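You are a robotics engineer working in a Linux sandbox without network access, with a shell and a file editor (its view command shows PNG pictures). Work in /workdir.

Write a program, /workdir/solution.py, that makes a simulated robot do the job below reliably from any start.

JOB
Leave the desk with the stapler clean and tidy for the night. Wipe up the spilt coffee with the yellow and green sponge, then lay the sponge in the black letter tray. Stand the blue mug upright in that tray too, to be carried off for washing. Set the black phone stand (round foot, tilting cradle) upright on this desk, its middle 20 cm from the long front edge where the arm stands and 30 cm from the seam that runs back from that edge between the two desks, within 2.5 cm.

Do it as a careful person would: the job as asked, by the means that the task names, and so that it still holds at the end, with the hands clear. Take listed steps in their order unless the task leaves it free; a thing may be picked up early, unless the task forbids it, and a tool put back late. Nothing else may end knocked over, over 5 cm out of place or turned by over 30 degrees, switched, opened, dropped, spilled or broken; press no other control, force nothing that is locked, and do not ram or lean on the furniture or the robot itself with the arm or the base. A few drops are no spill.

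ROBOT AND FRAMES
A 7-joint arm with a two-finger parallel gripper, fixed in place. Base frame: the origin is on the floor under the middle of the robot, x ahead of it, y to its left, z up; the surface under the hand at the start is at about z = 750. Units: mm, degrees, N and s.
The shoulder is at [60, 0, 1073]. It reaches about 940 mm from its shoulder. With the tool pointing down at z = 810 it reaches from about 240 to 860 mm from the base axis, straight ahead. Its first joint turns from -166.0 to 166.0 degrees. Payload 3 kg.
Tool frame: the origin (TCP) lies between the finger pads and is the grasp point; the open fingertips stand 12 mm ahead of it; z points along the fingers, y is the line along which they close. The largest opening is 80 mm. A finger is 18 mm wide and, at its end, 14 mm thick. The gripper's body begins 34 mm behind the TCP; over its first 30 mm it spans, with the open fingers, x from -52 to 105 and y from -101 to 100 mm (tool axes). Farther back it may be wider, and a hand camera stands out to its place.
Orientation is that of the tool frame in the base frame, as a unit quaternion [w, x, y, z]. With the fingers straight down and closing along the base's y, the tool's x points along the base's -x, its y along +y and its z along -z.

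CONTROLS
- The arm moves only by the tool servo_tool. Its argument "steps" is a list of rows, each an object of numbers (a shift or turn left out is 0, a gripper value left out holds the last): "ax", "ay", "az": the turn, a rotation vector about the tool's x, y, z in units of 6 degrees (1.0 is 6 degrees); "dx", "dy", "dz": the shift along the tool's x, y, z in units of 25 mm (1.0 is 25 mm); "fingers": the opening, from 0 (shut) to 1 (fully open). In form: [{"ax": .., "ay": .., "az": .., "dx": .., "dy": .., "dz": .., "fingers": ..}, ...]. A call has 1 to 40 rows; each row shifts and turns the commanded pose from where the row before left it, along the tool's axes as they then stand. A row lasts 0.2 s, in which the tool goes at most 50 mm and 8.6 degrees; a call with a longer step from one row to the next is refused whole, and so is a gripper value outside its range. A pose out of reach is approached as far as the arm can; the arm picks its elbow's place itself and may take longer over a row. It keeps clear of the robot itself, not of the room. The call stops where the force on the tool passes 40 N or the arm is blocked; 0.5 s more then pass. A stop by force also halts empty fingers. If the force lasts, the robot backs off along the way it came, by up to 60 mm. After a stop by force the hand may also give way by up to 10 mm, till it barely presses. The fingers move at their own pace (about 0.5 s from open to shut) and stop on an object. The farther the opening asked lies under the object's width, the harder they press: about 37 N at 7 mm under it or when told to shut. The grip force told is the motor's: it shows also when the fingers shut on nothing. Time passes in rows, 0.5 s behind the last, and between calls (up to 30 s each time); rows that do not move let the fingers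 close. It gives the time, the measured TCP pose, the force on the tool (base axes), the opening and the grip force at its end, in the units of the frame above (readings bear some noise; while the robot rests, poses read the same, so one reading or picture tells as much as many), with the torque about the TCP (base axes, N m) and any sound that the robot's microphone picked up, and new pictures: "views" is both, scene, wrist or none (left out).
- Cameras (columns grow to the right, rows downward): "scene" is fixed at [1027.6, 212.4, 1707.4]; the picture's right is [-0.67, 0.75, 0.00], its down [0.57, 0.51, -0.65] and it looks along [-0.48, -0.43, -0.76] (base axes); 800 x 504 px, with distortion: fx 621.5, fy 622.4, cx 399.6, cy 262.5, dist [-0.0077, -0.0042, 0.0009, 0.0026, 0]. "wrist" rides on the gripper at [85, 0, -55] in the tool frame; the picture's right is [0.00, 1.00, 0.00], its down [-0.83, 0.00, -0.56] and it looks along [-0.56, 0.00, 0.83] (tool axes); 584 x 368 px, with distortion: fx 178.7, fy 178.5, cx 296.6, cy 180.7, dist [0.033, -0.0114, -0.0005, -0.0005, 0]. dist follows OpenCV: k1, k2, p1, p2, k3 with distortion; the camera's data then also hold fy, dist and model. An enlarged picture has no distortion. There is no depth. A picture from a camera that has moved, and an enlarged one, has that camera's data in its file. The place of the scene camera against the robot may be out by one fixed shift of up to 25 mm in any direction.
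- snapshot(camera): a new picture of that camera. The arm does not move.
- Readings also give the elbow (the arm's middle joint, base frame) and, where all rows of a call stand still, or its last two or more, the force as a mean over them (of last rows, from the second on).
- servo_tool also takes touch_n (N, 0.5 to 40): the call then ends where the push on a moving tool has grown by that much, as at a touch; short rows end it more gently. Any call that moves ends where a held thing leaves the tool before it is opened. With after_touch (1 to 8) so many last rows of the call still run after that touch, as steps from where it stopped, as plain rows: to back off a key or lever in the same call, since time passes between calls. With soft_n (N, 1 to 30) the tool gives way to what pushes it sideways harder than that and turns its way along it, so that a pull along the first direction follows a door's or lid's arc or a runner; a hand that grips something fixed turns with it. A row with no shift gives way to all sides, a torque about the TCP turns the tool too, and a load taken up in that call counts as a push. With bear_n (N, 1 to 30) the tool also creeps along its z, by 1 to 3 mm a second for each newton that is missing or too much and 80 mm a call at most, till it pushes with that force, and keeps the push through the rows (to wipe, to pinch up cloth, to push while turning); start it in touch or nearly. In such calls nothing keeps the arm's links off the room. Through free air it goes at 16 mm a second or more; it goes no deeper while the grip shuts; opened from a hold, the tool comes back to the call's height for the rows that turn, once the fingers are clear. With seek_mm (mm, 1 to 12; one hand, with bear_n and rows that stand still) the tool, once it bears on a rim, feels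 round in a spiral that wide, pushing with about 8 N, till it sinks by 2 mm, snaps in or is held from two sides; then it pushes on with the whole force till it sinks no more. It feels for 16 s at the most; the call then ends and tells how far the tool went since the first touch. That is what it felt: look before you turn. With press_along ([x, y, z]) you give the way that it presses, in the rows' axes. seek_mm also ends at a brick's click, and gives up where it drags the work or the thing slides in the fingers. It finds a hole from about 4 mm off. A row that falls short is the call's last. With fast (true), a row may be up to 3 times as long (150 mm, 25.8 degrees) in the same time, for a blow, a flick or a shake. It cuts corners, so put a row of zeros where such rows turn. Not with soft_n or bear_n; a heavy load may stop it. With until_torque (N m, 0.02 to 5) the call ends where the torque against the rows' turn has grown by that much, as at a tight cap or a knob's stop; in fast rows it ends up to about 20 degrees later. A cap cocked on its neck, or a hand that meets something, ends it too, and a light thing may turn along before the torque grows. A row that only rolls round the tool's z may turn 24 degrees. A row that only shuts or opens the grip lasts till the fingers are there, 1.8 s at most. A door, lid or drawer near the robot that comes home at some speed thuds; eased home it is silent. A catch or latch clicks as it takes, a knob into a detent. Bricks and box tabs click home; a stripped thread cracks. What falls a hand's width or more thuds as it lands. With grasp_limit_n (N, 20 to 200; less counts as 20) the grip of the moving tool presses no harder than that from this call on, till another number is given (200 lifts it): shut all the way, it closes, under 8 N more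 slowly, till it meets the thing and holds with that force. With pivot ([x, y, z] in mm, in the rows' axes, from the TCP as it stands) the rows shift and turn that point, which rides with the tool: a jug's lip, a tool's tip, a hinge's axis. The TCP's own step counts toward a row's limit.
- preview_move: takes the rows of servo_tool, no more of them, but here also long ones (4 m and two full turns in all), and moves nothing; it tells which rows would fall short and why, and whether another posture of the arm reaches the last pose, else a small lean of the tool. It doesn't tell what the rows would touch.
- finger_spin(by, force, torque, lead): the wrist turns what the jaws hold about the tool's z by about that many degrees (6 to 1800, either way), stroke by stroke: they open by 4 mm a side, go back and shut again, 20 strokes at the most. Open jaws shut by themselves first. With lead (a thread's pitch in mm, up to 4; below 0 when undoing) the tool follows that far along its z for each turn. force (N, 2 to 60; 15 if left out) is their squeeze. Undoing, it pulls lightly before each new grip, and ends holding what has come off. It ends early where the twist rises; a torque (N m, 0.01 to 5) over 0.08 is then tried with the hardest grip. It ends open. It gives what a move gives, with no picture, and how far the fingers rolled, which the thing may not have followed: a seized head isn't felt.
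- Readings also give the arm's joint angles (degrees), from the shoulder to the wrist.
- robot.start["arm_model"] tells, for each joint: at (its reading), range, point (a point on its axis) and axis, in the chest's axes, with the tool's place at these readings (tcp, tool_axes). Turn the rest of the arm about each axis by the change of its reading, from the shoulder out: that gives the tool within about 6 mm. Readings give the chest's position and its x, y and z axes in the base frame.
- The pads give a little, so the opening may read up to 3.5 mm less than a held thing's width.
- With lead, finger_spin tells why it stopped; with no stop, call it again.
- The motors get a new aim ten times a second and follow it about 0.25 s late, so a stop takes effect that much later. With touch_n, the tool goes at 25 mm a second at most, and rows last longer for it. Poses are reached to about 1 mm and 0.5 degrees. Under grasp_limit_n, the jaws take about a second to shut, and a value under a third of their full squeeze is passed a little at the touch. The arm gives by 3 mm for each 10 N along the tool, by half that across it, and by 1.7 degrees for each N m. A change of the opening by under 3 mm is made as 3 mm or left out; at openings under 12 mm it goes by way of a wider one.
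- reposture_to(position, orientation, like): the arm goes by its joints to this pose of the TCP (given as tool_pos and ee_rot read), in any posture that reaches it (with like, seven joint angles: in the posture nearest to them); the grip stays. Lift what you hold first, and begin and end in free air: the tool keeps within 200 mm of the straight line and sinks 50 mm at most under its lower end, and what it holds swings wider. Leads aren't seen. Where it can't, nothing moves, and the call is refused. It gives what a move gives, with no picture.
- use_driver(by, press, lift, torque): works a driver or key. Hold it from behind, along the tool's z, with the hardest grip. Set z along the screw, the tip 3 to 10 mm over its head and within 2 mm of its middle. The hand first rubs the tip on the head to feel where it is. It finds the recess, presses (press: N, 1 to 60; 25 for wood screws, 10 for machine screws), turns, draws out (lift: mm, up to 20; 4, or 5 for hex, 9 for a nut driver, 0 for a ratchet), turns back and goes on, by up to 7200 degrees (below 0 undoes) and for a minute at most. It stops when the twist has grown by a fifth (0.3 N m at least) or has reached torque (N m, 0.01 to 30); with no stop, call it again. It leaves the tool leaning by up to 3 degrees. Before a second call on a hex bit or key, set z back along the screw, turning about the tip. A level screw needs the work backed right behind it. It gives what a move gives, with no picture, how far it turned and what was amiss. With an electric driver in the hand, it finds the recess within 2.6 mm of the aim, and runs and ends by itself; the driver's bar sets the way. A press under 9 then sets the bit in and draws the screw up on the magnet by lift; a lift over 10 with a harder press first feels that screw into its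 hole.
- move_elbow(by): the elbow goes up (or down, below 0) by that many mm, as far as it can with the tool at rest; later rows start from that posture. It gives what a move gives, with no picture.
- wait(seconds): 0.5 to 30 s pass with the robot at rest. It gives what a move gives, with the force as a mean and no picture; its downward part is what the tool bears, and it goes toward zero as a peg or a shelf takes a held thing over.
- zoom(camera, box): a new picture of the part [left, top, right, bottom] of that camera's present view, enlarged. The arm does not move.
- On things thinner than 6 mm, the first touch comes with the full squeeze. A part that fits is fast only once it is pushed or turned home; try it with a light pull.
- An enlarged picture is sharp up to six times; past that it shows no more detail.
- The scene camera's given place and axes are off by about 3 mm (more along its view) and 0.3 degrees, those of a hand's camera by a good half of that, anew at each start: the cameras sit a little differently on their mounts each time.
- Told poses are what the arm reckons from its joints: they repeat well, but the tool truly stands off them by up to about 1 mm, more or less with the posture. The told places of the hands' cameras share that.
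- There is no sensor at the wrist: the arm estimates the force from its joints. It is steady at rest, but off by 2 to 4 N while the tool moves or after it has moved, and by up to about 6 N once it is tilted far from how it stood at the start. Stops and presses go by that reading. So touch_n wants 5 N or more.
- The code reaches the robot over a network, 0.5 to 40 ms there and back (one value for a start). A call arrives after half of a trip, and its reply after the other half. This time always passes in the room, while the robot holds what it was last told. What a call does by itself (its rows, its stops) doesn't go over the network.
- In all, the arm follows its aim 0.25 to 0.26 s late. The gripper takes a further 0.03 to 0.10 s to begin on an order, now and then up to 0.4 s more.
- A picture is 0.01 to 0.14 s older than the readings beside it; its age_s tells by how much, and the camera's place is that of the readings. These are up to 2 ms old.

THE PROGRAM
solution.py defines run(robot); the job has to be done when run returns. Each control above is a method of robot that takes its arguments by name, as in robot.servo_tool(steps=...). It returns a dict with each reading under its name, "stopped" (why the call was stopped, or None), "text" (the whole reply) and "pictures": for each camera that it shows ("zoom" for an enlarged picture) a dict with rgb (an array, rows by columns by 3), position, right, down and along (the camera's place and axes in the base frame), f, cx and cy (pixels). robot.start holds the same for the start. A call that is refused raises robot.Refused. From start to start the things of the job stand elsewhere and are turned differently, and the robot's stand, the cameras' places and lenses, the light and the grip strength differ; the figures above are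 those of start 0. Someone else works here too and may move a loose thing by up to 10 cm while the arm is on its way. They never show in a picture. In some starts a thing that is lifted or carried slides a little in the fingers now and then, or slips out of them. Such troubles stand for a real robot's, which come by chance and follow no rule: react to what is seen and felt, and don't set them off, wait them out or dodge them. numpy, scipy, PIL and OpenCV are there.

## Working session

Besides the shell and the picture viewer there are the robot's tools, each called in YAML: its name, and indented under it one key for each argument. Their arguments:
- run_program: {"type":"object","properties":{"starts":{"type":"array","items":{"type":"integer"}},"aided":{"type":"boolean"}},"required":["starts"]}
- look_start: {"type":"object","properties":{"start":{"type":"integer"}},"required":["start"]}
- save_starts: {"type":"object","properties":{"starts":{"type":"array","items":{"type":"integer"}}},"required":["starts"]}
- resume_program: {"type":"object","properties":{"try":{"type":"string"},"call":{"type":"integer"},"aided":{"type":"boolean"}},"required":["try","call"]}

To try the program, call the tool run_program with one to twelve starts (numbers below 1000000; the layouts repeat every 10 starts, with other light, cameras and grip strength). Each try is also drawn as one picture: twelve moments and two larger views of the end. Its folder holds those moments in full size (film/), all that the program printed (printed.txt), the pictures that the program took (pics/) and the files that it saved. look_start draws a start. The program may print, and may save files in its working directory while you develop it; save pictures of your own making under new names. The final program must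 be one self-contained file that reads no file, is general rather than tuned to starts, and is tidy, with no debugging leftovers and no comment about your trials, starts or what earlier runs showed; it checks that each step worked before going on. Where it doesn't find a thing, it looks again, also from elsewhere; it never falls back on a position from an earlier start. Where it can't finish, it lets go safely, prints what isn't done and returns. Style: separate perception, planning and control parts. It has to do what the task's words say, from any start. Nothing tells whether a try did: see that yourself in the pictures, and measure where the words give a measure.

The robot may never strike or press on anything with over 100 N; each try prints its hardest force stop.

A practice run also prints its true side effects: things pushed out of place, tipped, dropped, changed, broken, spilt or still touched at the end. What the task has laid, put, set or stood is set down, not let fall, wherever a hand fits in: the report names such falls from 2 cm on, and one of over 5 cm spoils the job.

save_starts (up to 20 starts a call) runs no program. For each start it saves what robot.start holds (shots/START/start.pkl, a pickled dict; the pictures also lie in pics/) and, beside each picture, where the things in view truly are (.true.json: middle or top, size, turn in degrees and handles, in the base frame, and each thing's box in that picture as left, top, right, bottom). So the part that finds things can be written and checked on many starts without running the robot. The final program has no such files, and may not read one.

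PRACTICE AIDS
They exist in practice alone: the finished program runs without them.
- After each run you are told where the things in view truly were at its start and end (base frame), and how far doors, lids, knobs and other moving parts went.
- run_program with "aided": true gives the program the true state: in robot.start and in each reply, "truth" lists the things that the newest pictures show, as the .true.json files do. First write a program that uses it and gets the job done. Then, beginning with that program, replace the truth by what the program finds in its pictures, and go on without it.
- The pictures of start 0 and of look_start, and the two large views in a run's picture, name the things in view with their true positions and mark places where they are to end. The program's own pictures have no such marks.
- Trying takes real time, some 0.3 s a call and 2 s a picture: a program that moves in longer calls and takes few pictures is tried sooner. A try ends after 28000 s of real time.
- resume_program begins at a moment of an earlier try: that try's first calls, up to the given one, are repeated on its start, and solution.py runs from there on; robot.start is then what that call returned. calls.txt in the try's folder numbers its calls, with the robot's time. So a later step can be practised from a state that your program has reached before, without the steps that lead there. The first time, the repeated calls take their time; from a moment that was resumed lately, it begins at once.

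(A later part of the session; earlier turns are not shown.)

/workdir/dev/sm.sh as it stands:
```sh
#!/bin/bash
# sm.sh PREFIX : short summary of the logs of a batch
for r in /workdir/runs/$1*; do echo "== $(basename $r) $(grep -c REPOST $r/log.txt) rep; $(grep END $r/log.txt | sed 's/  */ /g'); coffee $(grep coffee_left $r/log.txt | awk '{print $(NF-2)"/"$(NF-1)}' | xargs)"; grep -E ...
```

```bash
cd /workdir/dev && cat src/50_job.py
```

```text
# ======================================================================================
# The job
# ======================================================================================

TRIES = 8
CARRY_HEIGHT = 25.0
HEIGHT_IN_TRAY = 48.0
WIPE_PRESS = 2.0
WIPE_ROUNDS = 4
CLEAN_BROWNNESS = 0.05
UPRIGHT_LEAN = 8.0

# How a thing is looked at: the camera's height, the width shown, the camera's offsets (side,
# back), the match that settles it and the least match that counts.
Inspection = namedtuple("Inspection", "height width offsets sure fair")
INSPECTIONS = {
    SPONGE: Inspection(280.0, 300.0, [(0.0, 30.0)], 0.8, 0.72),
    MUG: Inspection(300.0, 300.0, [(-80.0, 110.0), (80.0, 110.0)], 0.75, 0.66),
    TRAY: Inspection(420.0, 600.0, [(0.0, 60.0)], 0.76, 0.68),
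    STAND: Inspection(280.0, 280.0, [(-60.0, 70.0), (60.0, 70.0), (60.0, 190.0), (-60.0, 190.0)], 0.82, 0.74)}

Step = namedtuple("Step", "name do holds")


class Scout:
    """Moves the hand about, and keeps the model of the room true to what its camera sees."""

    def __init__(self, arm):
        self.arm = arm
        self.room = None
        self.doubted = set()   # things that may have been moved
        self.upset = set()     # things that may no longer stand upright
        self.leeway = dict.fromkeys(KINDS, 1.0)

    def travel(self, end):
        route = plan_route(self.room, self.arm.tool, end, self.arm.opening, self.arm.load)
        if route is None:
            raise Setback("there is no free way")
        self.arm.sweep(route[1:])

    def move_to_view(self, target, height, **offsets):
        viewpoint = plan_viewpoint(self.room, target, height, self.arm.body, **offsets)
        if viewpoint is None:
            raise Setback("there is no place to look from")
        self.travel(viewpoint)

    def move_high_up(self, facing):
        facing = np.clip(facing, -150.0, 150.0)
        viewpoint = tool_pose(SHOULDER + 400.0 * direction(facing) + 110.0 * UP, facing, -13.0)
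        if self.room:
            self.travel(viewpoint)
        else:
            self.arm.rise(1120.0, 35.0)
            self.arm.sweep(between(self.arm.tool, viewpoint, 35.0)[1:])

    def view_from_high_up(self, facing):
        self.move_high_up(facing)
        return self.arm.look()

    def overview(self):
        return [self.view_from_high_up(heading(self.room.desk.point(300.0, v) - SHOULDER)) for v in (300.0, 600.0, 950.0)]

    def find_landmark(self):
        """A point on the right desk, which is the one that bears the sponge and the mug."""
        facing = azimuth(self.arm.tool)
        for swing in (None, 0.0, -45.0, 45.0, -90.0, 90.0):
            view = self.arm.look_from_room() if swing is None else self.view_from_high_up(facing + swing)
            landmarks = [point for kind in (SPONGE, MUG)
                         for point in patches([view], kind.tint, DESK_Z + 30.0, 1500.0)[:1]
                         if np.linalg.norm(point - SHOULDER) < 1100.0]
            if landmarks:
                return np.mean(landmarks, 0)
        raise Setback("neither the sponge nor the mug is to be seen")

    def survey(self):
        """Finds the desk and all that stands on it."""
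        self.room = None
        self.arm.set_fingers(FULL_OPENING)
        inside, views = self.find_landmark(), []
        for swing in (35.0, 5.0, -25.0, 65.0, -55.0):
            views.append(self.view_from_high_up(heading(inside - SHOULDER) + swing))
            offset = camera_offset(views, self.arm.tool, self.arm.opening) if len(views) >= 3 else None
            if offset is not None:
                self.arm.camera_offset = self.arm.camera_offset + offset
                for view in views:
                    view.position = view.position + view.axes @ offset
                break
        desk = find_desk(views, inside)
        if desk is None:
            raise Setback("the desk's edge and seam are not to be seen")
        self.room = Room(desk)
        self.arm.least_white = 0.75 * np.median([view.white for view in views])
        for kind in KINDS:
            with contextlib.suppress(Setback):
                self.locate(kind, views)
        with contextlib.suppress(Setback):
            self.locate_spill(views)

    def locate_spill(self, views):
        spill = find_spill(views, self.room.desk)
        if spill is not None:
            close_views = []
            for side in (-60.0, 60.0):
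                self.move_to_view(spill.mean(0), 280.0, side=side, back=30.0)
                close_views.append(self.arm.look())
            spill = find_spill(close_views, self.room.desk)
        if spill is None:
            raise Setback("the spill is not to be seen")
        self.room.spill = spill

    def isolate(self, view, kind, spot):
        """The view less the other things that could hide this one, or pass for it."""
        if kind.tint == "black":
            return view.without(self.room.lookalikes, self.room.parts_of_others(kind), radius=22.0)
        others = self.room.others(kind)
        return view.without(others[view.nearer(others, spot)])

    def likely_spots(self, kind, views, near=None):
        """Where the views show something of the thing's colour and size on the desk."""
        def area(points):
            on_desk = self.room.desk.holds(points, -30.0 if kind.tint != "black" else 5.0)
            return on_desk & (near is None or np.linalg.norm((points - near)[..., :2], axis=-1) < 140.0)

        if kind.tint != "black":
            return [spot for spot in patches(views, kind.tint, DESK_Z + kind.height / 2, 600.0) if area(spot)][:3]
        views = [self.isolate(view, kind, near) for view in views]
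        if kind is TRAY:
            return black_spots(views, area, 110.0, 200.0, DESK_Z + 20.0)
        return black_spots(views, area, 22.0, 110.0 if near is None else 20.0, DESK_Z + 8.0)

    def inspect(self, kind, spot):
        """Looks closely round a spot. Gives the best sighting of the thing there, if any, and the views."""
        inspection, target, views = INSPECTIONS[kind], np.array([spot[0], spot[1], DESK_Z + 20.0]), []
        for side, back in inspection.offsets:
            self.move_to_view(target, inspection.height, side=side, back=back)
            views.append(self.arm.look_closer(target - 25.0 * self.room.desk.inward, inspection.width))
        spots = self.likely_spots(kind, views, target)
        if not spots:
            return None, views
        level = DESK_Z if kind is TRAY else self.room.level_under(spots[0])
        isolated = [self.isolate(view, kind, spots[0]) for view in views]
        if kind in self.upset:
            sighting = fit_fallen(kind, isolated, spots[:3], level, self.room.clutter)
        else:
            sighting = fit_resting(kind, isolated, spots, shift(0.0, 0.0, level))
        return sighting if sighting.seen > 0.35 and sighting.match > inspection.fair else None, views

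    def locate(self, kind, views=None):
        """Finds a thing where it was last seen, or else wherever the desk shows its like."""
        room, found, doubted = self.room, [], kind in self.doubted
        self.doubted.discard(kind)

        def spots():
            if kind in room.things:
                yield kind.middle(room.things[kind])
            yield from self.likely_spots(kind, views or self.overview())[:4]

        for spot in spots():
            sighting, close_views = self.inspect(kind, spot)
            if sighting and np.linalg.norm((kind.middle(sighting.pose) - spot)[:2]) > 60.0:
                sighting, close_views = self.inspect(kind, kind.middle(sighting.pose))
            if sighting:
                found.append((sighting, close_views))
                if sighting.match > INSPECTIONS[kind].sure:
                    break
        if not found:
            self.upset |= {kind} & set(room.things)
            raise Setback(f"the {kind.name} is not to be found")
        sighting, close_views = max(found, key=lambda entry: entry[0].match)
        before, room.things[kind] = room.things.get(kind), sighting.pose
        if doubted and distance(sighting.pose, before) < 6.0:
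            self.leeway[kind] *= 2.5
        if kind is STAND:
            self.map_round_stand(close_views, first_time=before is None)
        return sighting.pose

    def map_round_stand(self, views, first_time):
        """The stand is among other things and near the partition, so these are measured closely."""
        room, middle = self.room, STAND.middle(self.room.things[STAND])
        if first_time:
            spots = np.reshape(self.likely_spots(STAND, views, middle), (-1, 3))
            room.lookalikes = spots[np.linalg.norm((spots - middle)[:, :2], axis=1) > 58.0] + 8.0 * UP
        room.desk.depth = measure_depth(views, room.desk)
        bare_views = [view.without(parts=room.parts_of_others(None) + [room.desk.partition()]) for view in views]
        room.map_clutter(raised_points(bare_views, middle), middle)

    def past_load(self, view):
        load = self.arm.load
        return view.without(apply(self.arm.tool @ load.hold, load.kind.points), radius=7.0) if load else view

    def check_surroundings(self, view):
        """Makes sure that the things near the hand still are where they were seen."""
        view = self.past_load(view)
        for kind, pose in self.room.things.items():
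            away = distance(pose, self.arm.tool) - kind.radius
            if away < 150.0:
                clear_view = unobstructed(view, kind, pose, self.room.solids(kind))
                if has_moved(kind, clear_view, pose, self.leeway[kind] * max(1.0, away / 40.0)):
                    self.doubted.add(kind)
        if self.doubted:
            raise Setback(" and ".join(f"the {kind.name}" for kind in KINDS if kind in self.doubted) + " may have been moved")


class Job:
    """The steps of the job, the checks on them, and the handling that they share."""

    def __init__(self, robot):
        self.arm = Arm(robot)
        self.scout = Scout(self.arm)
        self.failed_grips = {kind: [] for kind in KINDS}

    @property
    def room(self):
        return self.scout.room

    # ---- Handling ----------------------------------------------------------------------

    def pick_up(self, kind):
        """Takes a thing in such a grip that it can be set down where it belongs, or at least on
        its way there. Gives those places, and whether they are the final ones."""
        arm, scout = self.arm, self.scout
        for other in KINDS:
            if other is not kind and (other in scout.doubted or (other is TRAY and kind is not STAND)):
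                scout.locate(other)
        pose = scout.locate(kind)
        plan = plan_transfer(self.room, kind, self.failed_grips[kind])
        if plan is None:
            raise Setback(f"there is no way to take the {kind.name}")
        grip, places, final = plan
        grasp = levelled(pose @ grip.tool)
        arm.set_fingers(grip.opening)
        entry = moved(grasp, grip.depth * pose[:3, 2])
        scout.travel(hover_over(kind, pose, entry))
        scout.check_surroundings(arm.look())
        self.close_on(kind, grip, entry, grasp)
        arm.follow(plan_lift(self.room, arm.load, arm.opening, arm.tool, CARRY_HEIGHT), 8.0)
        self.update_hold(arm.look())
        return places, final

    def close_on(self, kind, grip, entry, grasp):
        """Brings the open fingers round a thing and shuts them on it."""
        arm = self.arm
        self.scout.upset.add(kind)
        for pose in (entry, grasp) if distance(entry, grasp) > 3.0 else (grasp,):
            if arm.feel_down(pose, 7.0) and arm.misses(pose, 4.0, 3.0):
                self.failed_grips[kind].append(grip)
                raise Setback(f"the hand met something on its way to the {kind.name}")
        self.scout.check_surroundings(arm.look())
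        arm.set_fingers(grip.closed)
        if abs(arm.opening - grip.width) > 5.0 or not arm.is_gripping:
            self.failed_grips[kind].append(grip)
            arm.set_fingers(grip.opening)
            raise Setback(f"the fingers did not get the {kind.name}")
        arm.load = Load(kind, grip.hold)
        del self.room.things[kind]

    def update_hold(self, view):
        """Measures how a rigid thing now sits between the fingers; tells whether it has slid."""
        arm, (kind, hold) = self.arm, self.arm.load
        if kind is SPONGE:
            return False
        pose = arm.tool @ hold
        sighting = fit_held(kind, unobstructed(view, kind, pose, self.room.solids(kind)), arm.tool, hold)
        slid = np.linalg.norm(place(sighting.pose) - place(pose)) > 5.0 or angle_between(sighting.pose, pose) > 5.0
        if slid and sighting.match > 0.8 and sighting.seen > 0.5 and sighting.gain > 0.04:
            arm.load = Load(kind, inverse(arm.tool) @ sighting.pose)
            return True
        return False

    def set_down(self, places, watchful=True):
        """Carries the load to the best of the places, lowers it till it stands, and lets go."""
        arm, kind = self.arm, self.arm.load.kind
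        for _ in range(3):
            plan = plan_release(self.room, arm.load, self.opening_to_let_go(), places, arm.tool)
            if plan is None:
                raise Setback(f"there is no place for the {kind.name}")
            release = plan[1]
            in_tray = self.room.in_tray(place(release @ arm.load.hold))
            self.scout.travel(moved(release, (HEIGHT_IN_TRAY if in_tray else CARRY_HEIGHT) * UP))
            view = arm.look()
            if not self.update_hold(view):
                break
        if watchful:
            self.scout.check_surroundings(view)
        if not arm.feel_down(moved(release, -12.0 * UP)):
            raise Setback(f"the {kind.name} found nothing to stand on")
        if place(arm.tool)[2] - place(release)[2] > 20.0:
            self.scout.doubted |= {TRAY} & set(self.room.things)
            raise Setback(f"the {kind.name} met something on its way down")
        if lean_of(arm.tool @ arm.load.hold) < UPRIGHT_LEAN:
            self.scout.upset.discard(kind)
        self.let_go()

    def opening_to_let_go(self):
        return FULL_OPENING if self.arm.load.kind is SPONGE else min(self.arm.opening + 30.0, FULL_OPENING)

    def let_go(self):
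        arm, kind = self.arm, self.arm.load.kind
        pose = arm.tool @ arm.load.hold
        arm.set_fingers(self.opening_to_let_go())
        arm.load = None
        self.room.things[kind] = pose = kind.resting(pose, self.room.level_under(kind.middle(pose)))
        arm.rise(place(hover_over(kind, pose, arm.tool))[2])

    def free_hand(self):
        """After a setback: sets down what the hand still holds, and lifts the hand clear."""
        arm = self.arm
        if arm.load and arm.is_gripping:
            try:
                kind, pose = arm.load.kind, arm.tool @ arm.load.hold
                arm.rise(place(arm.tool)[2] + 10.0)
                self.set_down(spare_places(self.room, kind, [np.eye(4), pose]), watchful=False)
            except Setback:
                if arm.load and arm.is_gripping:
                    arm.feel_down(moved(arm.tool, (DESK_Z - place(arm.tool)[2]) * UP))
        if arm.load:
            self.let_go()
        arm.rise(DESK_Z + 140.0)

    # ---- The steps and their checks ----------------------------------------------------

    def wipe_up(self):
        arm = self.arm
        if not len(self.room.spill):
            self.scout.locate_spill(self.scout.overview())
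        self.pick_up(SPONGE)
        strokes = plan_wipe(self.room, arm.load, arm.opening)
        if strokes is None:
            raise Setback("there is no room to wipe")
        self.scout.travel(moved(strokes[0], CARRY_HEIGHT * UP))
        arm.unwind()
        self.scout.check_surroundings(arm.look())
        for _ in range(WIPE_ROUNDS):
            if not arm.feel_down(moved(strokes[0], -10.0 * UP)):
                raise Setback("the sponge did not meet the desk")
            pressed = moved(strokes, (place(arm.tool)[2] - WIPE_PRESS - place(strokes[0])[2]) * UP)
            if lowest(pressed[0], np.vstack(fingers(arm.opening))) < DESK_Z + 2.5:
                raise Setback("the sponge has slid up between the fingers")
            arm.follow(pressed, 16.0)
            arm.rise(place(arm.tool)[2] + 12.0)
            strokes = strokes[::-1]

    def desk_is_clean(self):
        spill = self.room.spill
        self.scout.move_to_view(spill.mean(0), 185.0, back=20.0, aim=24.0)
        brownness, seen = coffee_left(self.scout.past_load(self.arm.look()), spill)
        return brownness < CLEAN_BROWNNESS and seen > 0.8

    def put_away(self, kind):
        for _ in range(3):
            places, final = (final_places(self.room, kind), True) if self.arm.load else self.pick_up(kind)
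            self.set_down(places)
            if final:
                return

    def is_in_tray(self, kind):
        if self.arm.load:
            return False
        self.scout.locate(TRAY)
        pose = self.scout.locate(kind)
        return self.room.in_tray(apply(pose, kind.corners)) and (kind is SPONGE or lean_of(pose) < UPRIGHT_LEAN)

    def stand_is_in_place(self):
        pose, goal = self.scout.locate(STAND), self.room.desk.point(GOAL_FROM_EDGE, GOAL_FROM_SEAM)
        return np.linalg.norm(place(pose) - goal) < GOAL_TOLERANCE / 2 and lean_of(pose) < UPRIGHT_LEAN

    def steps(self):
        steps = [Step("wipe up the coffee", self.wipe_up, self.desk_is_clean)]
        steps += [Step(f"put the {kind.name} in the tray", functools.partial(self.put_away, kind),
                       functools.partial(self.is_in_tray, kind)) for kind in (SPONGE, MUG)]
        return steps + [Step("set the phone stand at its place", functools.partial(self.put_away, STAND),
                             self.stand_is_in_place)]

    def attempt(self, step, done=False):
        """Does a step, unless it is done, till its check passes; tells whether that came about."""
        for _ in range(TRIES):
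            try:
                if not done:
                    step.do()
                if step.holds():
                    return True
                raise Setback("its check failed")
            except Setback as setback:
                print(f"Setback in trying to {step.name}: {setback}.")
                done = False
                with contextlib.suppress(Setback):
                    self.free_hand()
        return False

    def carry_out(self):
        """Does the job and then checks it all once more; gives the names of the steps left undone."""
        steps = self.steps()
        if not self.attempt(Step("survey the desk", self.scout.survey, lambda: True)):
            return [step.name for step in steps]
        done = [self.attempt(step) for step in steps]
        done = [worked and self.attempt(step, done=True) for step, worked in zip(steps, done)]
        with contextlib.suppress(Setback):
            self.free_hand()
            self.scout.move_high_up(azimuth(self.arm.tool))
        return [step.name for step, worked in zip(steps, done) if not worked]


def run(robot):
    undone = Job(robot).carry_out()
    print("Not done: " + "; ".join(undone) + "." if undone else "The desk is clean and tidy.")
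```

```bash
cd /workdir/dev && cat src/30_planning.py
```

```text
# ======================================================================================
# Planning
# ======================================================================================

LEAST_CLEARANCE = 4.0
AMPLE_CLEARANCE = 20.0
TRAVEL_CLEARANCE = 22.0
HIGHEST_RISE = 300.0
LONGEST_STRETCH = 714.0

# tool: the hand's pose in the thing's frame. hold: the thing's pose in the tool frame, once
# gripped. closed: the opening to ask for. width: what the opening should then read. depth: how
# far the hand has to come in along the thing's own axis.
Grip = namedtuple("Grip", "tool hold opening closed width cost depth", defaults=[0.0])
Load = namedtuple("Load", "kind hold")


def azimuth(tool):
    return heading(place(tool) - SHOULDER)


def twist(tool):
    """The hand's yaw against the arm's direction, unwrapped as the last joint's range allows."""
    return wrap(heading(tool[..., :3, 1]) - 90.0 - azimuth(tool), -135.0)


def wrist_state(tool):
    """The arm's stretch and the wrist's bend and roll at these poses, with the forearm unturned."""
    x, y, z = np.moveaxis(apply(inverse(tool), SHOULDER[None])[..., 0, :], -1, 0)
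    along, across = -z - WRIST_TO_TCP, np.hypot(x, y) - WRIST_OFFSET
    stretch = np.hypot(along, across)
    corner = np.arccos(np.clip((stretch ** 2 + FOREARM ** 2 - UPPER_ARM ** 2) / (2 * stretch * FOREARM), -1.0, 1.0))
    bend = np.degrees(np.arctan2(across, along) - corner) - FOREARM_CRANK
    return stretch, bend, twist(tool) + wrap(np.degrees(np.arctan2(y, x)) - twist(tool))


def reach_margin(tool):
    """How far poses lie inside the arm's stretch and its wrist's ranges, roughly in mm."""
    stretch, bend, roll = wrist_state(tool)
    sideways = np.abs((tool[..., :3, 2] * direction(azimuth(tool) + 90.0)).sum(-1))
    return np.minimum.reduce([LONGEST_STRETCH - stretch, stretch - 240.0, bend + 25.0,
                              2.0 * (roll + 105.0), 2.0 * (195.0 - roll), 200.0 * (0.7 - sideways)])


def desk_margin(tool, opening):
    """How well the hand keeps off the desk, as a clearance. The fingertips may come closer."""
    return np.minimum(lowest(tool, HAND_CORNERS) - DESK_Z, 3.0 * (lowest(tool, np.vstack(fingers(opening))) - DESK_Z))


class Chain:
    """The arm's joints, from the robot's own model of them."""

    def __init__(self, model):
        self.zero, self.points, self.limits = (np.array(model[name], float) for name in ("at", "point", "range"))
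        self.axes = model["axis"] / np.linalg.norm(model["axis"], axis=1, keepdims=True)
        self.tool = shift(*model["tcp"])
        self.tool[:3, :3] = np.transpose(model["tool_axes"])

    def forward(self, joints):
        """The tool's pose, its Jacobian (lengths in forearms) and the elbow's height over the shoulder."""
        frame, points, axes = np.eye(4), [], []
        for point, axis, angle in zip(self.points, self.axes, joints - self.zero):
            points.append(apply(frame, point[None])[0])
            axes.append(frame[:3, :3] @ axis)
            spin = np.eye(4)
            spin[:3, :3] = Rotation.from_rotvec(axis * angle, degrees=True).as_matrix()
            frame = frame @ shift(*point) @ spin @ shift(*-point)
        tool = frame @ self.tool
        return tool, np.hstack([np.cross(axes, place(tool) - points) / FOREARM, axes]).T, points[3][2] - points[1][2]

    def slack(self, joints):
        """How far the joints are from the ends of their ranges, at least."""
        return min((joints - self.limits[:, 0]).min(), (self.limits[:, 1] - joints).min())

    def straightening(self, joints, enough=15.0):
        """Postures, close to each other, that keep the tool in place and turn the forearm back
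        to its middle, as far as the joints' ranges allow and the elbow stays up."""
        aim, jacobian, elbow = self.forward(joints)
        postures, least_slack = [], min(self.slack(joints), 6.0)
        while abs(joints[4]) > enough and len(postures) < 60:
            free = np.linalg.svd(jacobian)[2][-1]
            joints = joints - 4.0 * free * np.sign(free[4] * joints[4])
            tool, jacobian, height = self.forward(joints)
            error = np.r_[(place(aim) - place(tool)) / FOREARM, Rotation.from_matrix(aim[:3, :3] @ tool[:3, :3].T).as_rotvec()]
            joints = joints + np.degrees(np.linalg.lstsq(jacobian, error, rcond=None)[0])
            if self.slack(joints) < least_slack or height < elbow - 80.0:
                break
            postures.append(joints)
        return postures[::-1][::6][::-1]


@functools.lru_cache(maxsize=None)
def finger_points(opening):
    return surface_points(fingers(opening), 6.0)


def body_points(opening, load=None):
    """Points over the hand and what it holds, in the tool frame."""
    held = [apply(load.hold, load.kind.points)] if load else []
    return np.vstack([HAND_POINTS, finger_points(round(opening))] + held)


class Room:
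    """The desk and what is on it: the poses of the job's things, points on the spill and on
    all other things, and the middles of those that look like the phone stand."""

    def __init__(self, desk):
        self.desk = desk
        self.things = {}
        self.spill = self.clutter = self.lookalikes = np.empty((0, 3))

    def map_clutter(self, points, centre):
        """Renews the clutter round centre from the raised points that belong to no thing of the
        job and are no mere specks, filled in down to the desk."""
        points = points[self.desk.holds(points, 10.0) & (cKDTree(self.others(None)).query(points)[0] > 11.0)]
        points = points[cKDTree(points).query_ball_point(points, 10.0, return_length=True) >= 20]
        kept = self.clutter[np.linalg.norm((self.clutter - centre)[:, :2], axis=1) > 100.0]
        points = np.vstack([kept] + [points - depth * UP for depth in np.arange(0.0, 100.0, 6.0)])
        points = points[points[:, 2] > DESK_Z]
        self.clutter = points[np.unique(np.round(points / 3.0), axis=0, return_index=True)[1]]

    def in_tray(self, points):
        return TRAY in self.things and bool((tray_gap(self.things[TRAY], np.atleast_2d(points)) > -3.0).all())

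    def level_under(self, point):
        return DESK_Z + TRAY_FLOOR * self.in_tray(point)

    def others(self, kind):
        """Points on all things of the job but this one."""
        return np.vstack([np.empty((0, 3))]
                         + [apply(pose, other.points) for other, pose in self.things.items() if other is not kind])

    def parts_of_others(self, kind):
        return [apply(pose, part) for other, pose in self.things.items() if other is not kind for part in other.parts]

    def solids(self, without):
        return np.vstack([self.clutter, self.others(without)])

    def gauge(self, body, without=None):
        """A function that gives the clearance of a body (tool frame) at a stack of tool poses."""
        solid = self.solids(without)
        tree, top = cKDTree(solid), solid[:, 2].max(initial=DESK_Z)

        def clearance(tools):
            points = apply(tools, body)
            u, z = self.desk.uv(points)[0], points[..., 2]
            partition = np.maximum(self.desk.depth - PARTITION_BEFORE_SEAM - u, z - DESK_Z - PARTITION_HEIGHT)
            chairs = np.maximum(u + CHAIRS_FROM_EDGE, z - CHAIRS_TOP)
            gaps = np.minimum(np.minimum(partition, chairs), 2.0 * AMPLE_CLEARANCE)
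            low = z < top + 1.5 * AMPLE_CLEARANCE
            gaps[low] = np.minimum(gaps[low], tree.query(points[low], distance_upper_bound=1.5 * AMPLE_CLEARANCE)[0])
            return gaps.min(-1)

        return clearance


def comfort(clearance, reach):
    """Worth of a pose by its margins; minus infinity where one of them is too small."""
    worth = 2.0 * np.minimum(clearance, AMPLE_CLEARANCE) + 0.5 * np.minimum(reach, 30.0)
    return np.where((clearance >= LEAST_CLEARANCE) & (reach >= 0.0), worth, -np.inf)


# ---- Paths -----------------------------------------------------------------------------

def between(start, end, step=15.0):
    """Tool poses along a straight line, bent outward where it would come close to the robot."""
    swing = wrap(azimuth(end) - azimuth(start))
    yaw_change = swing + twist(end) - twist(start)
    tilt_change = tilt_of(end) - tilt_of(start)
    length = max(np.linalg.norm(place(end) - place(start)), 3.5 * np.hypot(yaw_change, tilt_change))
    share = np.linspace(0.0, 1.0, int(length / step) + 2)
    points = place(start) + share[:, None] * (place(end) - place(start))
    radius = np.linalg.norm((points - SHOULDER)[:, :2], axis=1)
    least = min(radius[0], radius[-1], 380.0)
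    points[:, :2] = SHOULDER[:2] + (points - SHOULDER)[:, :2] * np.maximum(least / radius, 1.0)[:, None]
    return tool_pose(points, azimuth(start) + twist(start) + share * yaw_change, tilt_of(start) + share * tilt_change)


def through(poses, step=15.0):
    return np.concatenate([poses[0][None]] + [between(a, b, step)[1:] for a, b in zip(poses, poses[1:])])


def cheapest_path(points, weights):
    """Cells of the cheapest way over a grid, from the middle of its first row to that of its last."""
    cells = np.indices(weights.shape).reshape(2, -1).T
    points, costs = points.reshape(-1, 3), weights.ravel()
    a, b = cKDTree(cells).query_pairs(1.5, output_type="ndarray").T
    lengths = (np.linalg.norm(points[a] - points[b], axis=1) + 1.0) * (costs[a] + costs[b])
    first = weights.shape[1] // 2
    _, before = dijkstra(csr_matrix((lengths, (a, b)), (len(cells),) * 2), False, first, True)
    path = [len(cells) - 1 - first]
    while path[-1] != first:
        path.append(before[path[-1]])
    return tuple(cells[path[::-1]].T)


def thinned(poses, brisk):
    """The poses less every second one where the way runs straight and is to be gone briskly."""
    bends = np.linalg.norm(np.diff(place(poses)[:, :2], 2, axis=0), axis=1)
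    return np.delete(poses, 1 + 2 * np.flatnonzero((brisk[1:-1] & (bends < 4.0))[::2]), 0)


def plan_route(room, start, end, opening, load):
    """Poses from start to end that clear everything on the way, or None. The empty hand rises
    over what is in its way. A load is taken round it where that is not too far, and else is
    kept high no longer than need be."""
    body, ends = body_points(opening, load), np.array([start, end])
    clearance = room.gauge(body)
    at_ends = np.clip(clearance(ends) - 2.0, 0.0, 9.0)

    def backed_off(tool):
        points = apply(tool, body)
        depth = room.desk.uv(points[points[:, 2] < DESK_Z + PARTITION_HEIGHT + 10.0])[0].max(initial=0.0)
        return moved(tool, -max(depth + 45.0 - room.desk.depth, 0.0) * room.desk.inward)

    line, asides = through([start, backed_off(start), backed_off(end), end]), np.zeros((1, 1))
    if load:
        line = moved(line, (lowest(ends, body).min() - lowest(line, body))[:, None] * UP)
        asides = np.arange(-150.0, 151.0, 15.0)[:, None]
    grid = shift(*(asides * direction(heading(place(end) - place(start)) + 90.0)).T) @ line[:, None]
    from_ends = np.linalg.norm(place(grid)[:, :, None] - place(ends), axis=-1)
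    needed = np.minimum((at_ends + (0.15 if load else 0.4) * from_ends).min(-1), TRAVEL_CLEARANCE)
    rises, gaps = np.zeros(needed.shape), clearance(grid)
    while (blocked := (gaps < needed) & (rises <= HIGHEST_RISE)).any():
        rises[blocked] += 10.0
        gaps[blocked] = clearance(moved(grid[blocked], rises[blocked, None] * UP))
    unsafe = (reach_margin(moved(grid, rises[..., None] * UP)) < -3.0) | ~room.desk.holds(place(grid), 50.0)
    tightness = np.maximum(1.5 * AMPLE_CLEARANCE - gaps, 0.0)
    path = cheapest_path(place(grid), 1.0 + rises / 8.0 + tightness / 4.0 + np.abs(asides.T) / 1000.0 + 30.0 * unsafe)
    poses, rise = grid[path], rises[path]
    if rise.max() > HIGHEST_RISE:
        return None
    rise[[0, -1]] = np.maximum(rise[[0, -1]], place(ends)[:, 2] - place(poses[[0, -1]])[:, 2])
    steps_apart = np.abs(np.arange(len(rise))[:, None] - np.arange(len(rise)))
    rise = (rise - 20.0 * np.maximum(steps_apart - 1, 0)).max(1)
    poses = thinned(moved(poses, rise[:, None] * UP), rise > (20.0 if load else -1.0))
    return np.concatenate([start[None], poses, end[None]])


def plan_viewpoint(room, target, height, body, side=0.0, back=0.0, aim=10.0, about=0.0):
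    """A tool pose from which the hand's camera looks at the target from this height, as nearly
    from above as can be but for the offsets side and back; aim turns the camera past it, and
    about turns the hand round."""
    facing = heading(target - SHOULDER)
    further, swing, lift = combinations(np.arange(-150.0, 420.0, 15.0), (0.0, -25.0, 25.0), (0.0, 12.0))
    camera = target + height * UP - (back + further)[:, None] * direction(facing) + side * direction(facing + 90.0)
    ahead = ((target - camera) * direction(facing + about + swing)).sum(1)
    tilt = np.clip(np.degrees(np.arctan2(ahead, height)) - CAMERA_SLANT + aim, -20.0, 15.0) + lift
    tools = tool_pose(camera, facing + about + swing, tilt) @ shift(*-CAMERA_AT)
    clearance = room.gauge(body)
    return next((tool for tool in tools[np.argsort(np.abs(further) + np.abs(swing) + 3.0 * lift)]
                 if reach_margin(tool) > 8.0 and clearance(tool) > TRAVEL_CLEARANCE), None)


# ---- Grasps ----------------------------------------------------------------------------

def sponge_grips():
    """Across its width, squeezed only as far as it needs, or else across its thickness."""
    for yaw, tilt in itertools.product((0.0, 180.0), (0.0, -8.0, 8.0, -16.0, 16.0, -24.0, 24.0)):
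        tool = tool_pose((0.0, 0.0, 22.0 + 0.1 * abs(tilt)), yaw, tilt)
        for own_turn, width in (((0.0, 0.0), 28.0), ((90.0, 90.0), 16.0), ((90.0, -90.0), 16.0)):
            turned = inverse(SPONGE.tipped(*own_turn)) @ tool
            yield Grip(turned, inverse(turned), FULL_OPENING, width - 3.0, width, 0.4 * abs(tilt))


def mug_grips():
    """By the wall, one finger inside and away from the handle. If it lies, also across its body."""
    for angle, side, tilt in itertools.product(np.arange(60.0, 301.0, 15.0), (-90.0, 90.0),
                                               (0.0, -10.0, 10.0, -18.0, 18.0, -25.0, 25.0, -32.0, 32.0)):
        height = MUG_HEIGHT - 22.0 + 0.25 * abs(tilt)
        tool = tool_pose((MUG_RADIUS - 2.0) * direction(angle) + height * UP, angle + side, tilt)
        cost = 0.3 * abs(tilt) + 3.0 * abs(np.sin(np.radians(angle)))
        yield Grip(tool, inverse(tool), 36.0, 0.0, 6.0, cost, depth=40.0)
    for (under, _), yaw in itertools.product(MUG.topples, (0.0, 180.0)):
        tool = inverse(MUG.tipped(under, 90.0)) @ tool_pose((0.0, 0.0, MUG_RADIUS + 9.0), yaw, 0.0)
        yield Grip(tool, inverse(tool), FULL_OPENING, 0.0, 2 * MUG_RADIUS - 1.0, 30.0)


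def stand_grips():
    """By the cradle's plate. Fingers that close askew of its faces turn it square to them;
    fingers that close nearly along it take it by its edges. If it lies, from the side that is up."""
    for yaw, tilt, z, short in itertools.product(np.arange(0.0, 360.0, 4.0), (0, 12, 18, 22, 26, 30, 35, 40, 45, 50),
                                                 (53.0, 57.0, 61.0), (0.0, 6.0)):
        skew = abs(wrap(2.0 * yaw) / 2.0)
        cost = 0.1 * tilt + 0.8 * (z - 53.0) + 0.4 * short
        tool = tool_pose(np.array([0.0, STAND_PLATE_Y, z]) - short * direction(yaw), yaw, tilt)
        if skew <= 56.0:
            square = 180.0 * round(yaw / 180.0)
            held = tool_pose(np.array([0.0, STAND_PLATE_Y, z]) - short * direction(square), square, tilt)
            yield Grip(tool, inverse(held), 36.0 + 12.0 * (skew // 16.0), 0.0, 9.0, cost + 0.18 * skew)
        elif skew >= 68.0:
            tool = moved(tool, (0.0, 3.0, 0.0))
            yield Grip(tool, inverse(tool), 74.0, 0.0, 51.0, cost + 5.0 + 0.4 * (90.0 - skew) + 0.6 * short)
    for yaw, tilt in itertools.product((0.0, 180.0), np.r_[-140:-49:6, 50:141:6]):
        tool = tool_pose((0.0, STAND_PLATE_Y, 53.0), yaw, tilt)
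        yield Grip(tool, inverse(tool), 36.0, 0.0, 9.0, 20.0)
        for y in (-1.0, 2.0, 11.0, 14.0):
            tool = tool_pose((0.0, y, 46.0), yaw + 90.0, tilt)
            yield Grip(tool, inverse(tool), 74.0, 0.0, 50.0, 20.0 + abs(y - 11.0))


@functools.lru_cache(maxsize=None)
def grips_of(kind):
    return list({SPONGE: sponge_grips, MUG: mug_grips, STAND: stand_grips}[kind]())


def hover_over(kind, pose, tool):
    """The tool raised till its fingertips are well above the thing."""
    top = apply(pose, kind.corners)[:, 2].max()
    return moved(tool, (top + 45.0 - place(tool)[..., 2:]) * UP)


def rank_grips(room, kind, failed):
    """(worth, grip) for the grips that the hand has room and reach for, best first. Grips like
    those that have failed count for less."""
    pose, grips = room.things[kind], grips_of(kind)
    exact = pose @ np.array([grip.tool for grip in grips])
    tools, askew = levelled(exact), np.degrees(np.arcsin(np.abs(exact[:, 2, 1]).clip(0.0, 1.0)))
    entries = moved(tools, np.outer([grip.depth for grip in grips], pose[:3, 2]))
    reach = np.minimum(reach_margin(tools), reach_margin(hover_over(kind, pose, entries)))
    usable = (reach >= 0.0) & (askew < 20.0) & (np.abs(tilt_of(tools)) < 60.0)
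    gauges = {opening: room.gauge(body_points(opening), kind) for opening in {grip.opening for grip in grips}}
    ranked = []
    for index in np.flatnonzero(usable):
        grip = grips[index]
        way_in = np.array([entries[index], tools[index]]) if grip.depth else tools[index]
        worth = comfort(np.minimum(gauges[grip.opening](way_in), desk_margin(way_in, grip.opening)).min(), reach[index])
        repeats = sum(angle_between(grip.tool, other.tool) < 10.0 for other in failed)
        ranked.append((worth - grip.cost - 0.5 * askew[index] - 12.0 * repeats, grip))
    own = cKDTree(kind.points)
    for worth, grip in sorted(ranked, key=lambda entry: -entry[0]):
        if worth > -np.inf and own.query(apply(grip.tool, HAND_POINTS))[0].min() > LEAST_CLEARANCE:
            yield worth, grip


def plan_lift(room, load, opening, tool, height):
    """Tool poses that lift the load, edging it away from whatever stands close beside it."""
    asides = np.vstack([np.zeros(3), 9.0 * direction(np.arange(0.0, 360.0, 20.0))])
    offsets = asides[:, None] + np.array([2.0, 14.0, height])[:, None] * UP
    lifts = shift(*np.moveaxis(offsets, -1, 0)) @ tool
    hand_gap, load_gap = (room.gauge(body, load.kind)(lifts).min(-1)
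                          for body in (body_points(opening), apply(load.hold, load.kind.points)))
    worth = np.minimum(hand_gap, 15.0) + np.minimum(load_gap, 12.0) - 0.2 * np.linalg.norm(asides, axis=1)
    return lifts[np.argmax(np.where(reach_margin(lifts).min(-1) > -3.0, worth, -np.inf))][[0, -1]]


# ---- Places ----------------------------------------------------------------------------

# Poses for a thing to be set down in, and what speaks against each.
Places = namedtuple("Places", "poses cost")


def tray_gap(tray, points):
    """Distance of points inside the tray from its nearest wall."""
    local = np.abs(apply(inverse(tray), points))
    return np.minimum(TRAY_HALF_X - local[..., 0], TRAY_HALF_Y - local[..., 1]) - TRAY_WALL


def tray_places(room, kind):
    """On the tray's floor. The sponge leaves the mug a place within reach."""
    tray = room.things[TRAY]
    x, y, yaw = combinations(np.arange(-72.0, 73.0, 12.0), np.arange(-120.0, 121.0, 15.0), np.arange(0.0, 360.0, 15.0))
    poses = tray @ standing(x, y, TRAY_FLOOR, yaw)
    outline = apply(poses, kind.corners[ConvexHull(kind.corners[:, :2]).vertices])
    gap = tray_gap(tray, outline).min(-1)
    cost = 0.5 * np.maximum(25.0 - gap, 0.0)
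    if kind is SPONGE:
        free = place(poses[(yaw == 0.0) & (tray_gap(tray, place(poses)) > MUG_RADIUS + 18.0)])
        beyond = np.abs(apply(inverse(poses), free)[..., :2]) - (SPONGE_LENGTH / 2, SPONGE_WIDTH / 2)
        left_over = np.linalg.norm(np.maximum(beyond, 0.0), axis=-1) > MUG_RADIUS + 25.0
        nearest = np.where(left_over, np.linalg.norm((free - SHOULDER)[:, :2], axis=1), 2000.0).min(1)
        cost += 0.4 * np.maximum(nearest - 800.0, 0.0)
    usable = (gap > 12.0) & room.desk.holds(place(poses), 50.0)
    return Places(poses[usable], cost[usable])


def final_places(room, kind):
    """Where a thing belongs. The phone stand may face any way."""
    if kind is not STAND:
        return tray_places(room, kind)
    yaws = np.arange(0.0, 360.0, 10.0)
    return Places(standing(*room.desk.point(GOAL_FROM_EDGE, GOAL_FROM_SEAM), yaws), np.zeros(len(yaws)))


def spare_places(room, kind, rests):
    """On the open, dry desk, in any of these attitudes. The more upright, the better; what lies
    should point at the robot or away from it, which is how the hand can best raise it."""
    spots = room.desk.point(*combinations(np.arange(80.0, 421.0, 40.0), np.arange(80.0, DESK_LENGTH - 79.0, 40.0)))
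    goal = room.desk.point(GOAL_FROM_EDGE, GOAL_FROM_SEAM)
    for taken, margin in ((room.solids(kind), 125.0), (room.spill, 60.0), (goal[None], 120.0 * (kind is not STAND))):
        spots = spots[cKDTree(taken).query(spots)[0] >= margin]
    frames = standing(*spots.T[..., None], np.arange(0.0, 360.0, 20.0)).reshape(-1, 1, 4, 4)
    poses = (frames @ kind.centred(np.array(rests))).reshape(-1, 4, 4)
    across = np.abs((poses[:, :3, 2] * direction(azimuth(poses) + 90.0)).sum(1))
    off_middle = np.abs(np.linalg.norm((place(poses) - SHOULDER)[:, :2], axis=1) - 520.0)
    return Places(poses, 0.6 * np.minimum(lean_of(poses), 30.0) + 40.0 * across + 0.06 * off_middle)


def stopovers(room, kind, pose):
    """Choices of places for a thing that cannot go where it belongs in one move: upright, or
    leaning so little that it settles upright; else just as it is now."""
    leans = [kind.tipped(side, angle) for side in range(0, 360, 90) for angle in (12.0, 24.0) if kind is STAND]
    yield spare_places(room, kind, [np.eye(4)] + leans)
    if lean_of(pose) > 30.0:
        yield spare_places(room, kind, [pose])


def plan_release(room, load, opening, places, start, count=40):
    """The worth and the tool pose of the best of the places for setting the load down, or None."""
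    exact = places.poses @ inverse(load.hold)
    tools = levelled(exact)
    reach = np.minimum(reach_margin(tools), reach_margin(moved(tools, 90.0 * UP)))
    margin = np.where(np.abs(exact[:, 2, 1]) < 0.3, desk_margin(tools, opening), 0.0)
    cost = (places.cost + 100.0 * np.abs(exact[:, 2, 1])
            + 0.03 * np.abs(twist(tools) - twist(start)) + 0.02 * distance(tools, start))
    hope = comfort(margin, reach) - cost
    order = np.argsort(-hope)[:min(np.isfinite(hope).sum(), 12 * count)]
    clearance = room.gauge(body_points(opening, load), load.kind)
    ranked = []
    for batch in (order[i:i + count] for i in range(0, len(order), count)):
        gaps = clearance(tools[batch])
        ranked += zip(comfort(np.minimum(gaps, margin[batch]), reach[batch]) - cost[batch], tools[batch])
        if gaps.max() > 12.0:
            break
    for worth, tool in sorted(ranked, key=lambda entry: -entry[0])[:count]:
        if worth > -np.inf and reach_margin(between(moved(start, 60.0 * UP), moved(tool, 60.0 * UP), 40.0)).min() > -5.0:
            return worth, tool
    return None


def plan_transfer(room, kind, failed):
    """The best grip for taking a thing where it belongs, or else to a stopover; with those places
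    and whether they are the final ones. None if there is no such grip."""
    pose = room.things[kind]
    grips = list(itertools.islice(rank_grips(room, kind, failed), 150))
    for stage, places in enumerate(itertools.chain([final_places(room, kind)], stopovers(room, kind, pose))):
        plans = []
        for worth, grip in grips:
            if len(plans) >= 16 or (len(plans) >= 5 and max(total for total, _ in plans) > worth + 45.0):
                break
            start = levelled(pose @ grip.tool)
            release = plan_release(room, Load(kind, grip.hold), grip.opening, places, start)
            if release:
                plans.append((worth + release[0] - 0.02 * abs(twist(start) - 45.0), grip))
        if plans:
            return max(plans, key=lambda plan: plan[0])[1], places, stage == 0
    return None


# ---- Wiping ----------------------------------------------------------------------------

def plan_wipe(room, load, opening):
    """Tool poses at the turns of one round of strokes over the spill, or None."""
    clearance = room.gauge(body_points(opening, load), SPONGE)
    plans = []
    for yaw, overrun in zip(*combinations(np.arange(0.0, 360.0, 15.0), (25.0, 10.0, -10.0))):
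        frame = standing(*room.spill.mean(0), yaw)
        local = apply(inverse(frame), room.spill)
        low, high = local.min(0), local.max(0)
        inset = min(16.0, (high[1] - low[1]) / 2)
        lanes = np.linspace(low[1] + inset, high[1] - inset, int((high[1] - low[1] - 2 * inset) / 22.0) + 2)
        ends = (low[0] - overrun, high[0] + overrun, low[0] - overrun)
        x, y = np.array([(end, lane) for lane in lanes for end in ends]).T
        tools = frame @ shift(x, y, 0.0) @ inverse(load.hold)
        reach = reach_margin(tools).min()
        if reach >= 0.0 and room.desk.holds(place(tools), 20.0).all():
            worth = comfort(clearance(through(tools, 30.0)).min(), reach)
            plans.append((worth + 0.3 * overrun - 0.02 * abs(twist(tools[0]) - 45.0) - len(lanes), tools))
    worth, tools = max(plans, key=lambda plan: plan[0], default=(-np.inf, None))
    return tools if worth > -np.inf else None
```

```bash
cd /workdir/dev && ./sm.sh 023 | uniq -c | head -80
```

```text
      1 == 023_start140 0 rep; [206 341.1] END real 859 s; coffee 0.019/1.00 0.013/1.00
      1 [116 220.3] SLID [ 4. -53.5 32.4] 2
      1 [167 301.4] !! SETBACK the arm fell short of its aim
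      1 [169 303.3] !! SETBACK the arm fell short of its aim
      1 [171 305.1] !! SETBACK the arm fell short of its aim
      1 [173 306.8] !! SETBACK the arm fell short of its aim
      1 [175 308.5] !! SETBACK the arm fell short of its aim
      1 [177 310.2] !! SETBACK the arm fell short of its aim
      1 [179 311.9] !! SETBACK the arm fell short of its aim
      1 [181 313.6] !! SETBACK the arm fell short of its aim
      1 [183 315.3] !! SETBACK the arm fell short of its aim
      1 [185 317.0] !! SETBACK the arm fell short of its aim
      1 [187 318.7] !! SETBACK the arm fell short of its aim
      1 [189 320.3] !! SETBACK the arm fell short of its aim
      1 [191 322.0] !! SETBACK the arm fell short of its aim
      1 [193 323.7] !! SETBACK the arm fell short of its aim
      1 [195 325.4] !! SETBACK the arm fell short of its aim
      1 [197 327.1] !! SETBACK the arm fell short of its aim
      1 == 023_start141 0 rep; [194 362.8] END real 897 s; coffee 0.016/0.97 0.011/1.00
      1 [132 247.0] !! SETBACK the arm fell short of its aim
      1 [136 252.7] !! SETBACK the phone stand found nothing to stand on
      1 [138 259.5] SLID [40.2 2.8 56. ] 0
      1 == 023_start142 2 rep; [168 280.0] END real 700 s; coffee 0.019/0.98 0.014/1.00
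      1 == 023_start143 0 rep; [215 358.0] END real 896 s; coffee 0.018/0.98 0.014/1.00
      1 [ 94 178.4] SLID [35. 45.9 36.5] 3
      1 [ 96 180.3] SLID [44.3 45.5 42.1] 2
      1 [ 97 182.0] SLID [47.6 35. 52.4] 12
      1 [ 99 184.4] SLID [36.3 21.2 73.9] 0
      1 [100 185.6] !! SETBACK the mug has slipped out of the fingers
      1 [115 206.9] !! SETBACK the sponge may have been moved
      1 [129 228.9] !! SETBACK the sponge may have been moved
      1 == 023_start144 1 rep; [135 146.0] END real 319 s; coffee 
      1 [ 57 80.5] !! SETBACK the arm fell short of its aim
      1 [ 60 84.2] !! SETBACK the arm fell short of its aim
      1 [ 68 94.9] !! SETBACK the arm fell short of its aim
      1 [ 70 96.5] !! SETBACK the arm fell short of its aim
      1 [ 72 98.4] !! SETBACK the arm fell short of its aim
      1 [ 74 99.8] !! SETBACK the arm fell short of its aim
      1 [ 77 103.7] !! SETBACK the arm fell short of its aim
      1 [ 79 105.1] !! SETBACK the arm fell short of its aim
      1 [ 81 106.5] !! SETBACK the arm fell short of its aim
      1 [ 83 108.0] !! SETBACK the arm fell short of its aim
      1 [ 85 109.4] !! SETBACK the arm fell short of its aim
      1 [ 87 111.0] !! SETBACK the arm fell short of its aim
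      1 [ 89 112.5] !! SETBACK the arm fell short of its aim
      1 [ 91 113.9] !! SETBACK the arm fell short of its aim
      1 [ 93 115.3] !! SETBACK the arm fell short of its aim
      1 [ 95 116.8] !! SETBACK the arm fell short of its aim
      1 [ 97 118.2] !! SETBACK the arm fell short of its aim
      1 [ 99 119.7] !! SETBACK the arm fell short of its aim
      1 [101 121.1] !! SETBACK the arm fell short of its aim
      1 [103 122.5] !! SETBACK the arm fell short of its aim
      1 [105 124.0] !! SETBACK the arm fell short of its aim
      1 [107 125.4] !! SETBACK the arm fell short of its aim
      1 [109 126.9] !! SETBACK the arm fell short of its aim
      1 [111 128.3] !! SETBACK the arm fell short of its aim
      1 [113 129.8] !! SETBACK the arm fell short of its aim
      1 [115 131.2] !! SETBACK the arm fell short of its aim
      1 [117 132.6] !! SETBACK the arm fell short of its aim
      1 [119 134.3] !! SETBACK the arm fell short of its aim
      1 [121 135.9] !! SETBACK the arm fell short of its aim
      1 [123 137.4] !! SETBACK the arm fell short of its aim
      1 [125 138.8] !! SETBACK the arm fell short of its aim
      1 [127 140.2] !! SETBACK the arm fell short of its aim
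      1 [129 141.7] !! SETBACK the arm fell short of its aim
      1 [131 143.1] !! SETBACK the arm fell short of its aim
      1 [133 144.6] !! SETBACK the arm fell short of its aim
      1 == 023_start145 3 rep; [185 335.0] END real 857 s; coffee 0.014/1.00 0.011/1.00
      1 == 023_start146 0 rep; [233 418.1] END real 983 s; coffee 0.015/0.96 0.011/1.00
      1 [108 211.1] !! SETBACK the tray may have been moved
      1 [171 321.7] SLID [25.2 -1.9 50.1] 0
      1 == 023_start147 4 rep; [177 303.9] END real 759 s; coffee 0.017/0.98 0.012/1.00
      1 [102 193.9] SLID [ -0.4 -53.8 31.3] 1
      1 [133 240.3] SLID [38.9 -2.3 39.3] 7
      1 [134 242.0] SLID [40.3 -1.6 43.5] 10
      1 == 023_start148 0 rep; [171 283.7] END real 776 s; coffee 0.017/0.97 0.013/1.00
      1 [ 97 178.5] SLID [ 0.4 53. 31.7] 1
      1 == 023_start149 7 rep; [170 277.2] END real 715 s; coffee 0.017/1.00 0.011/1.00
```

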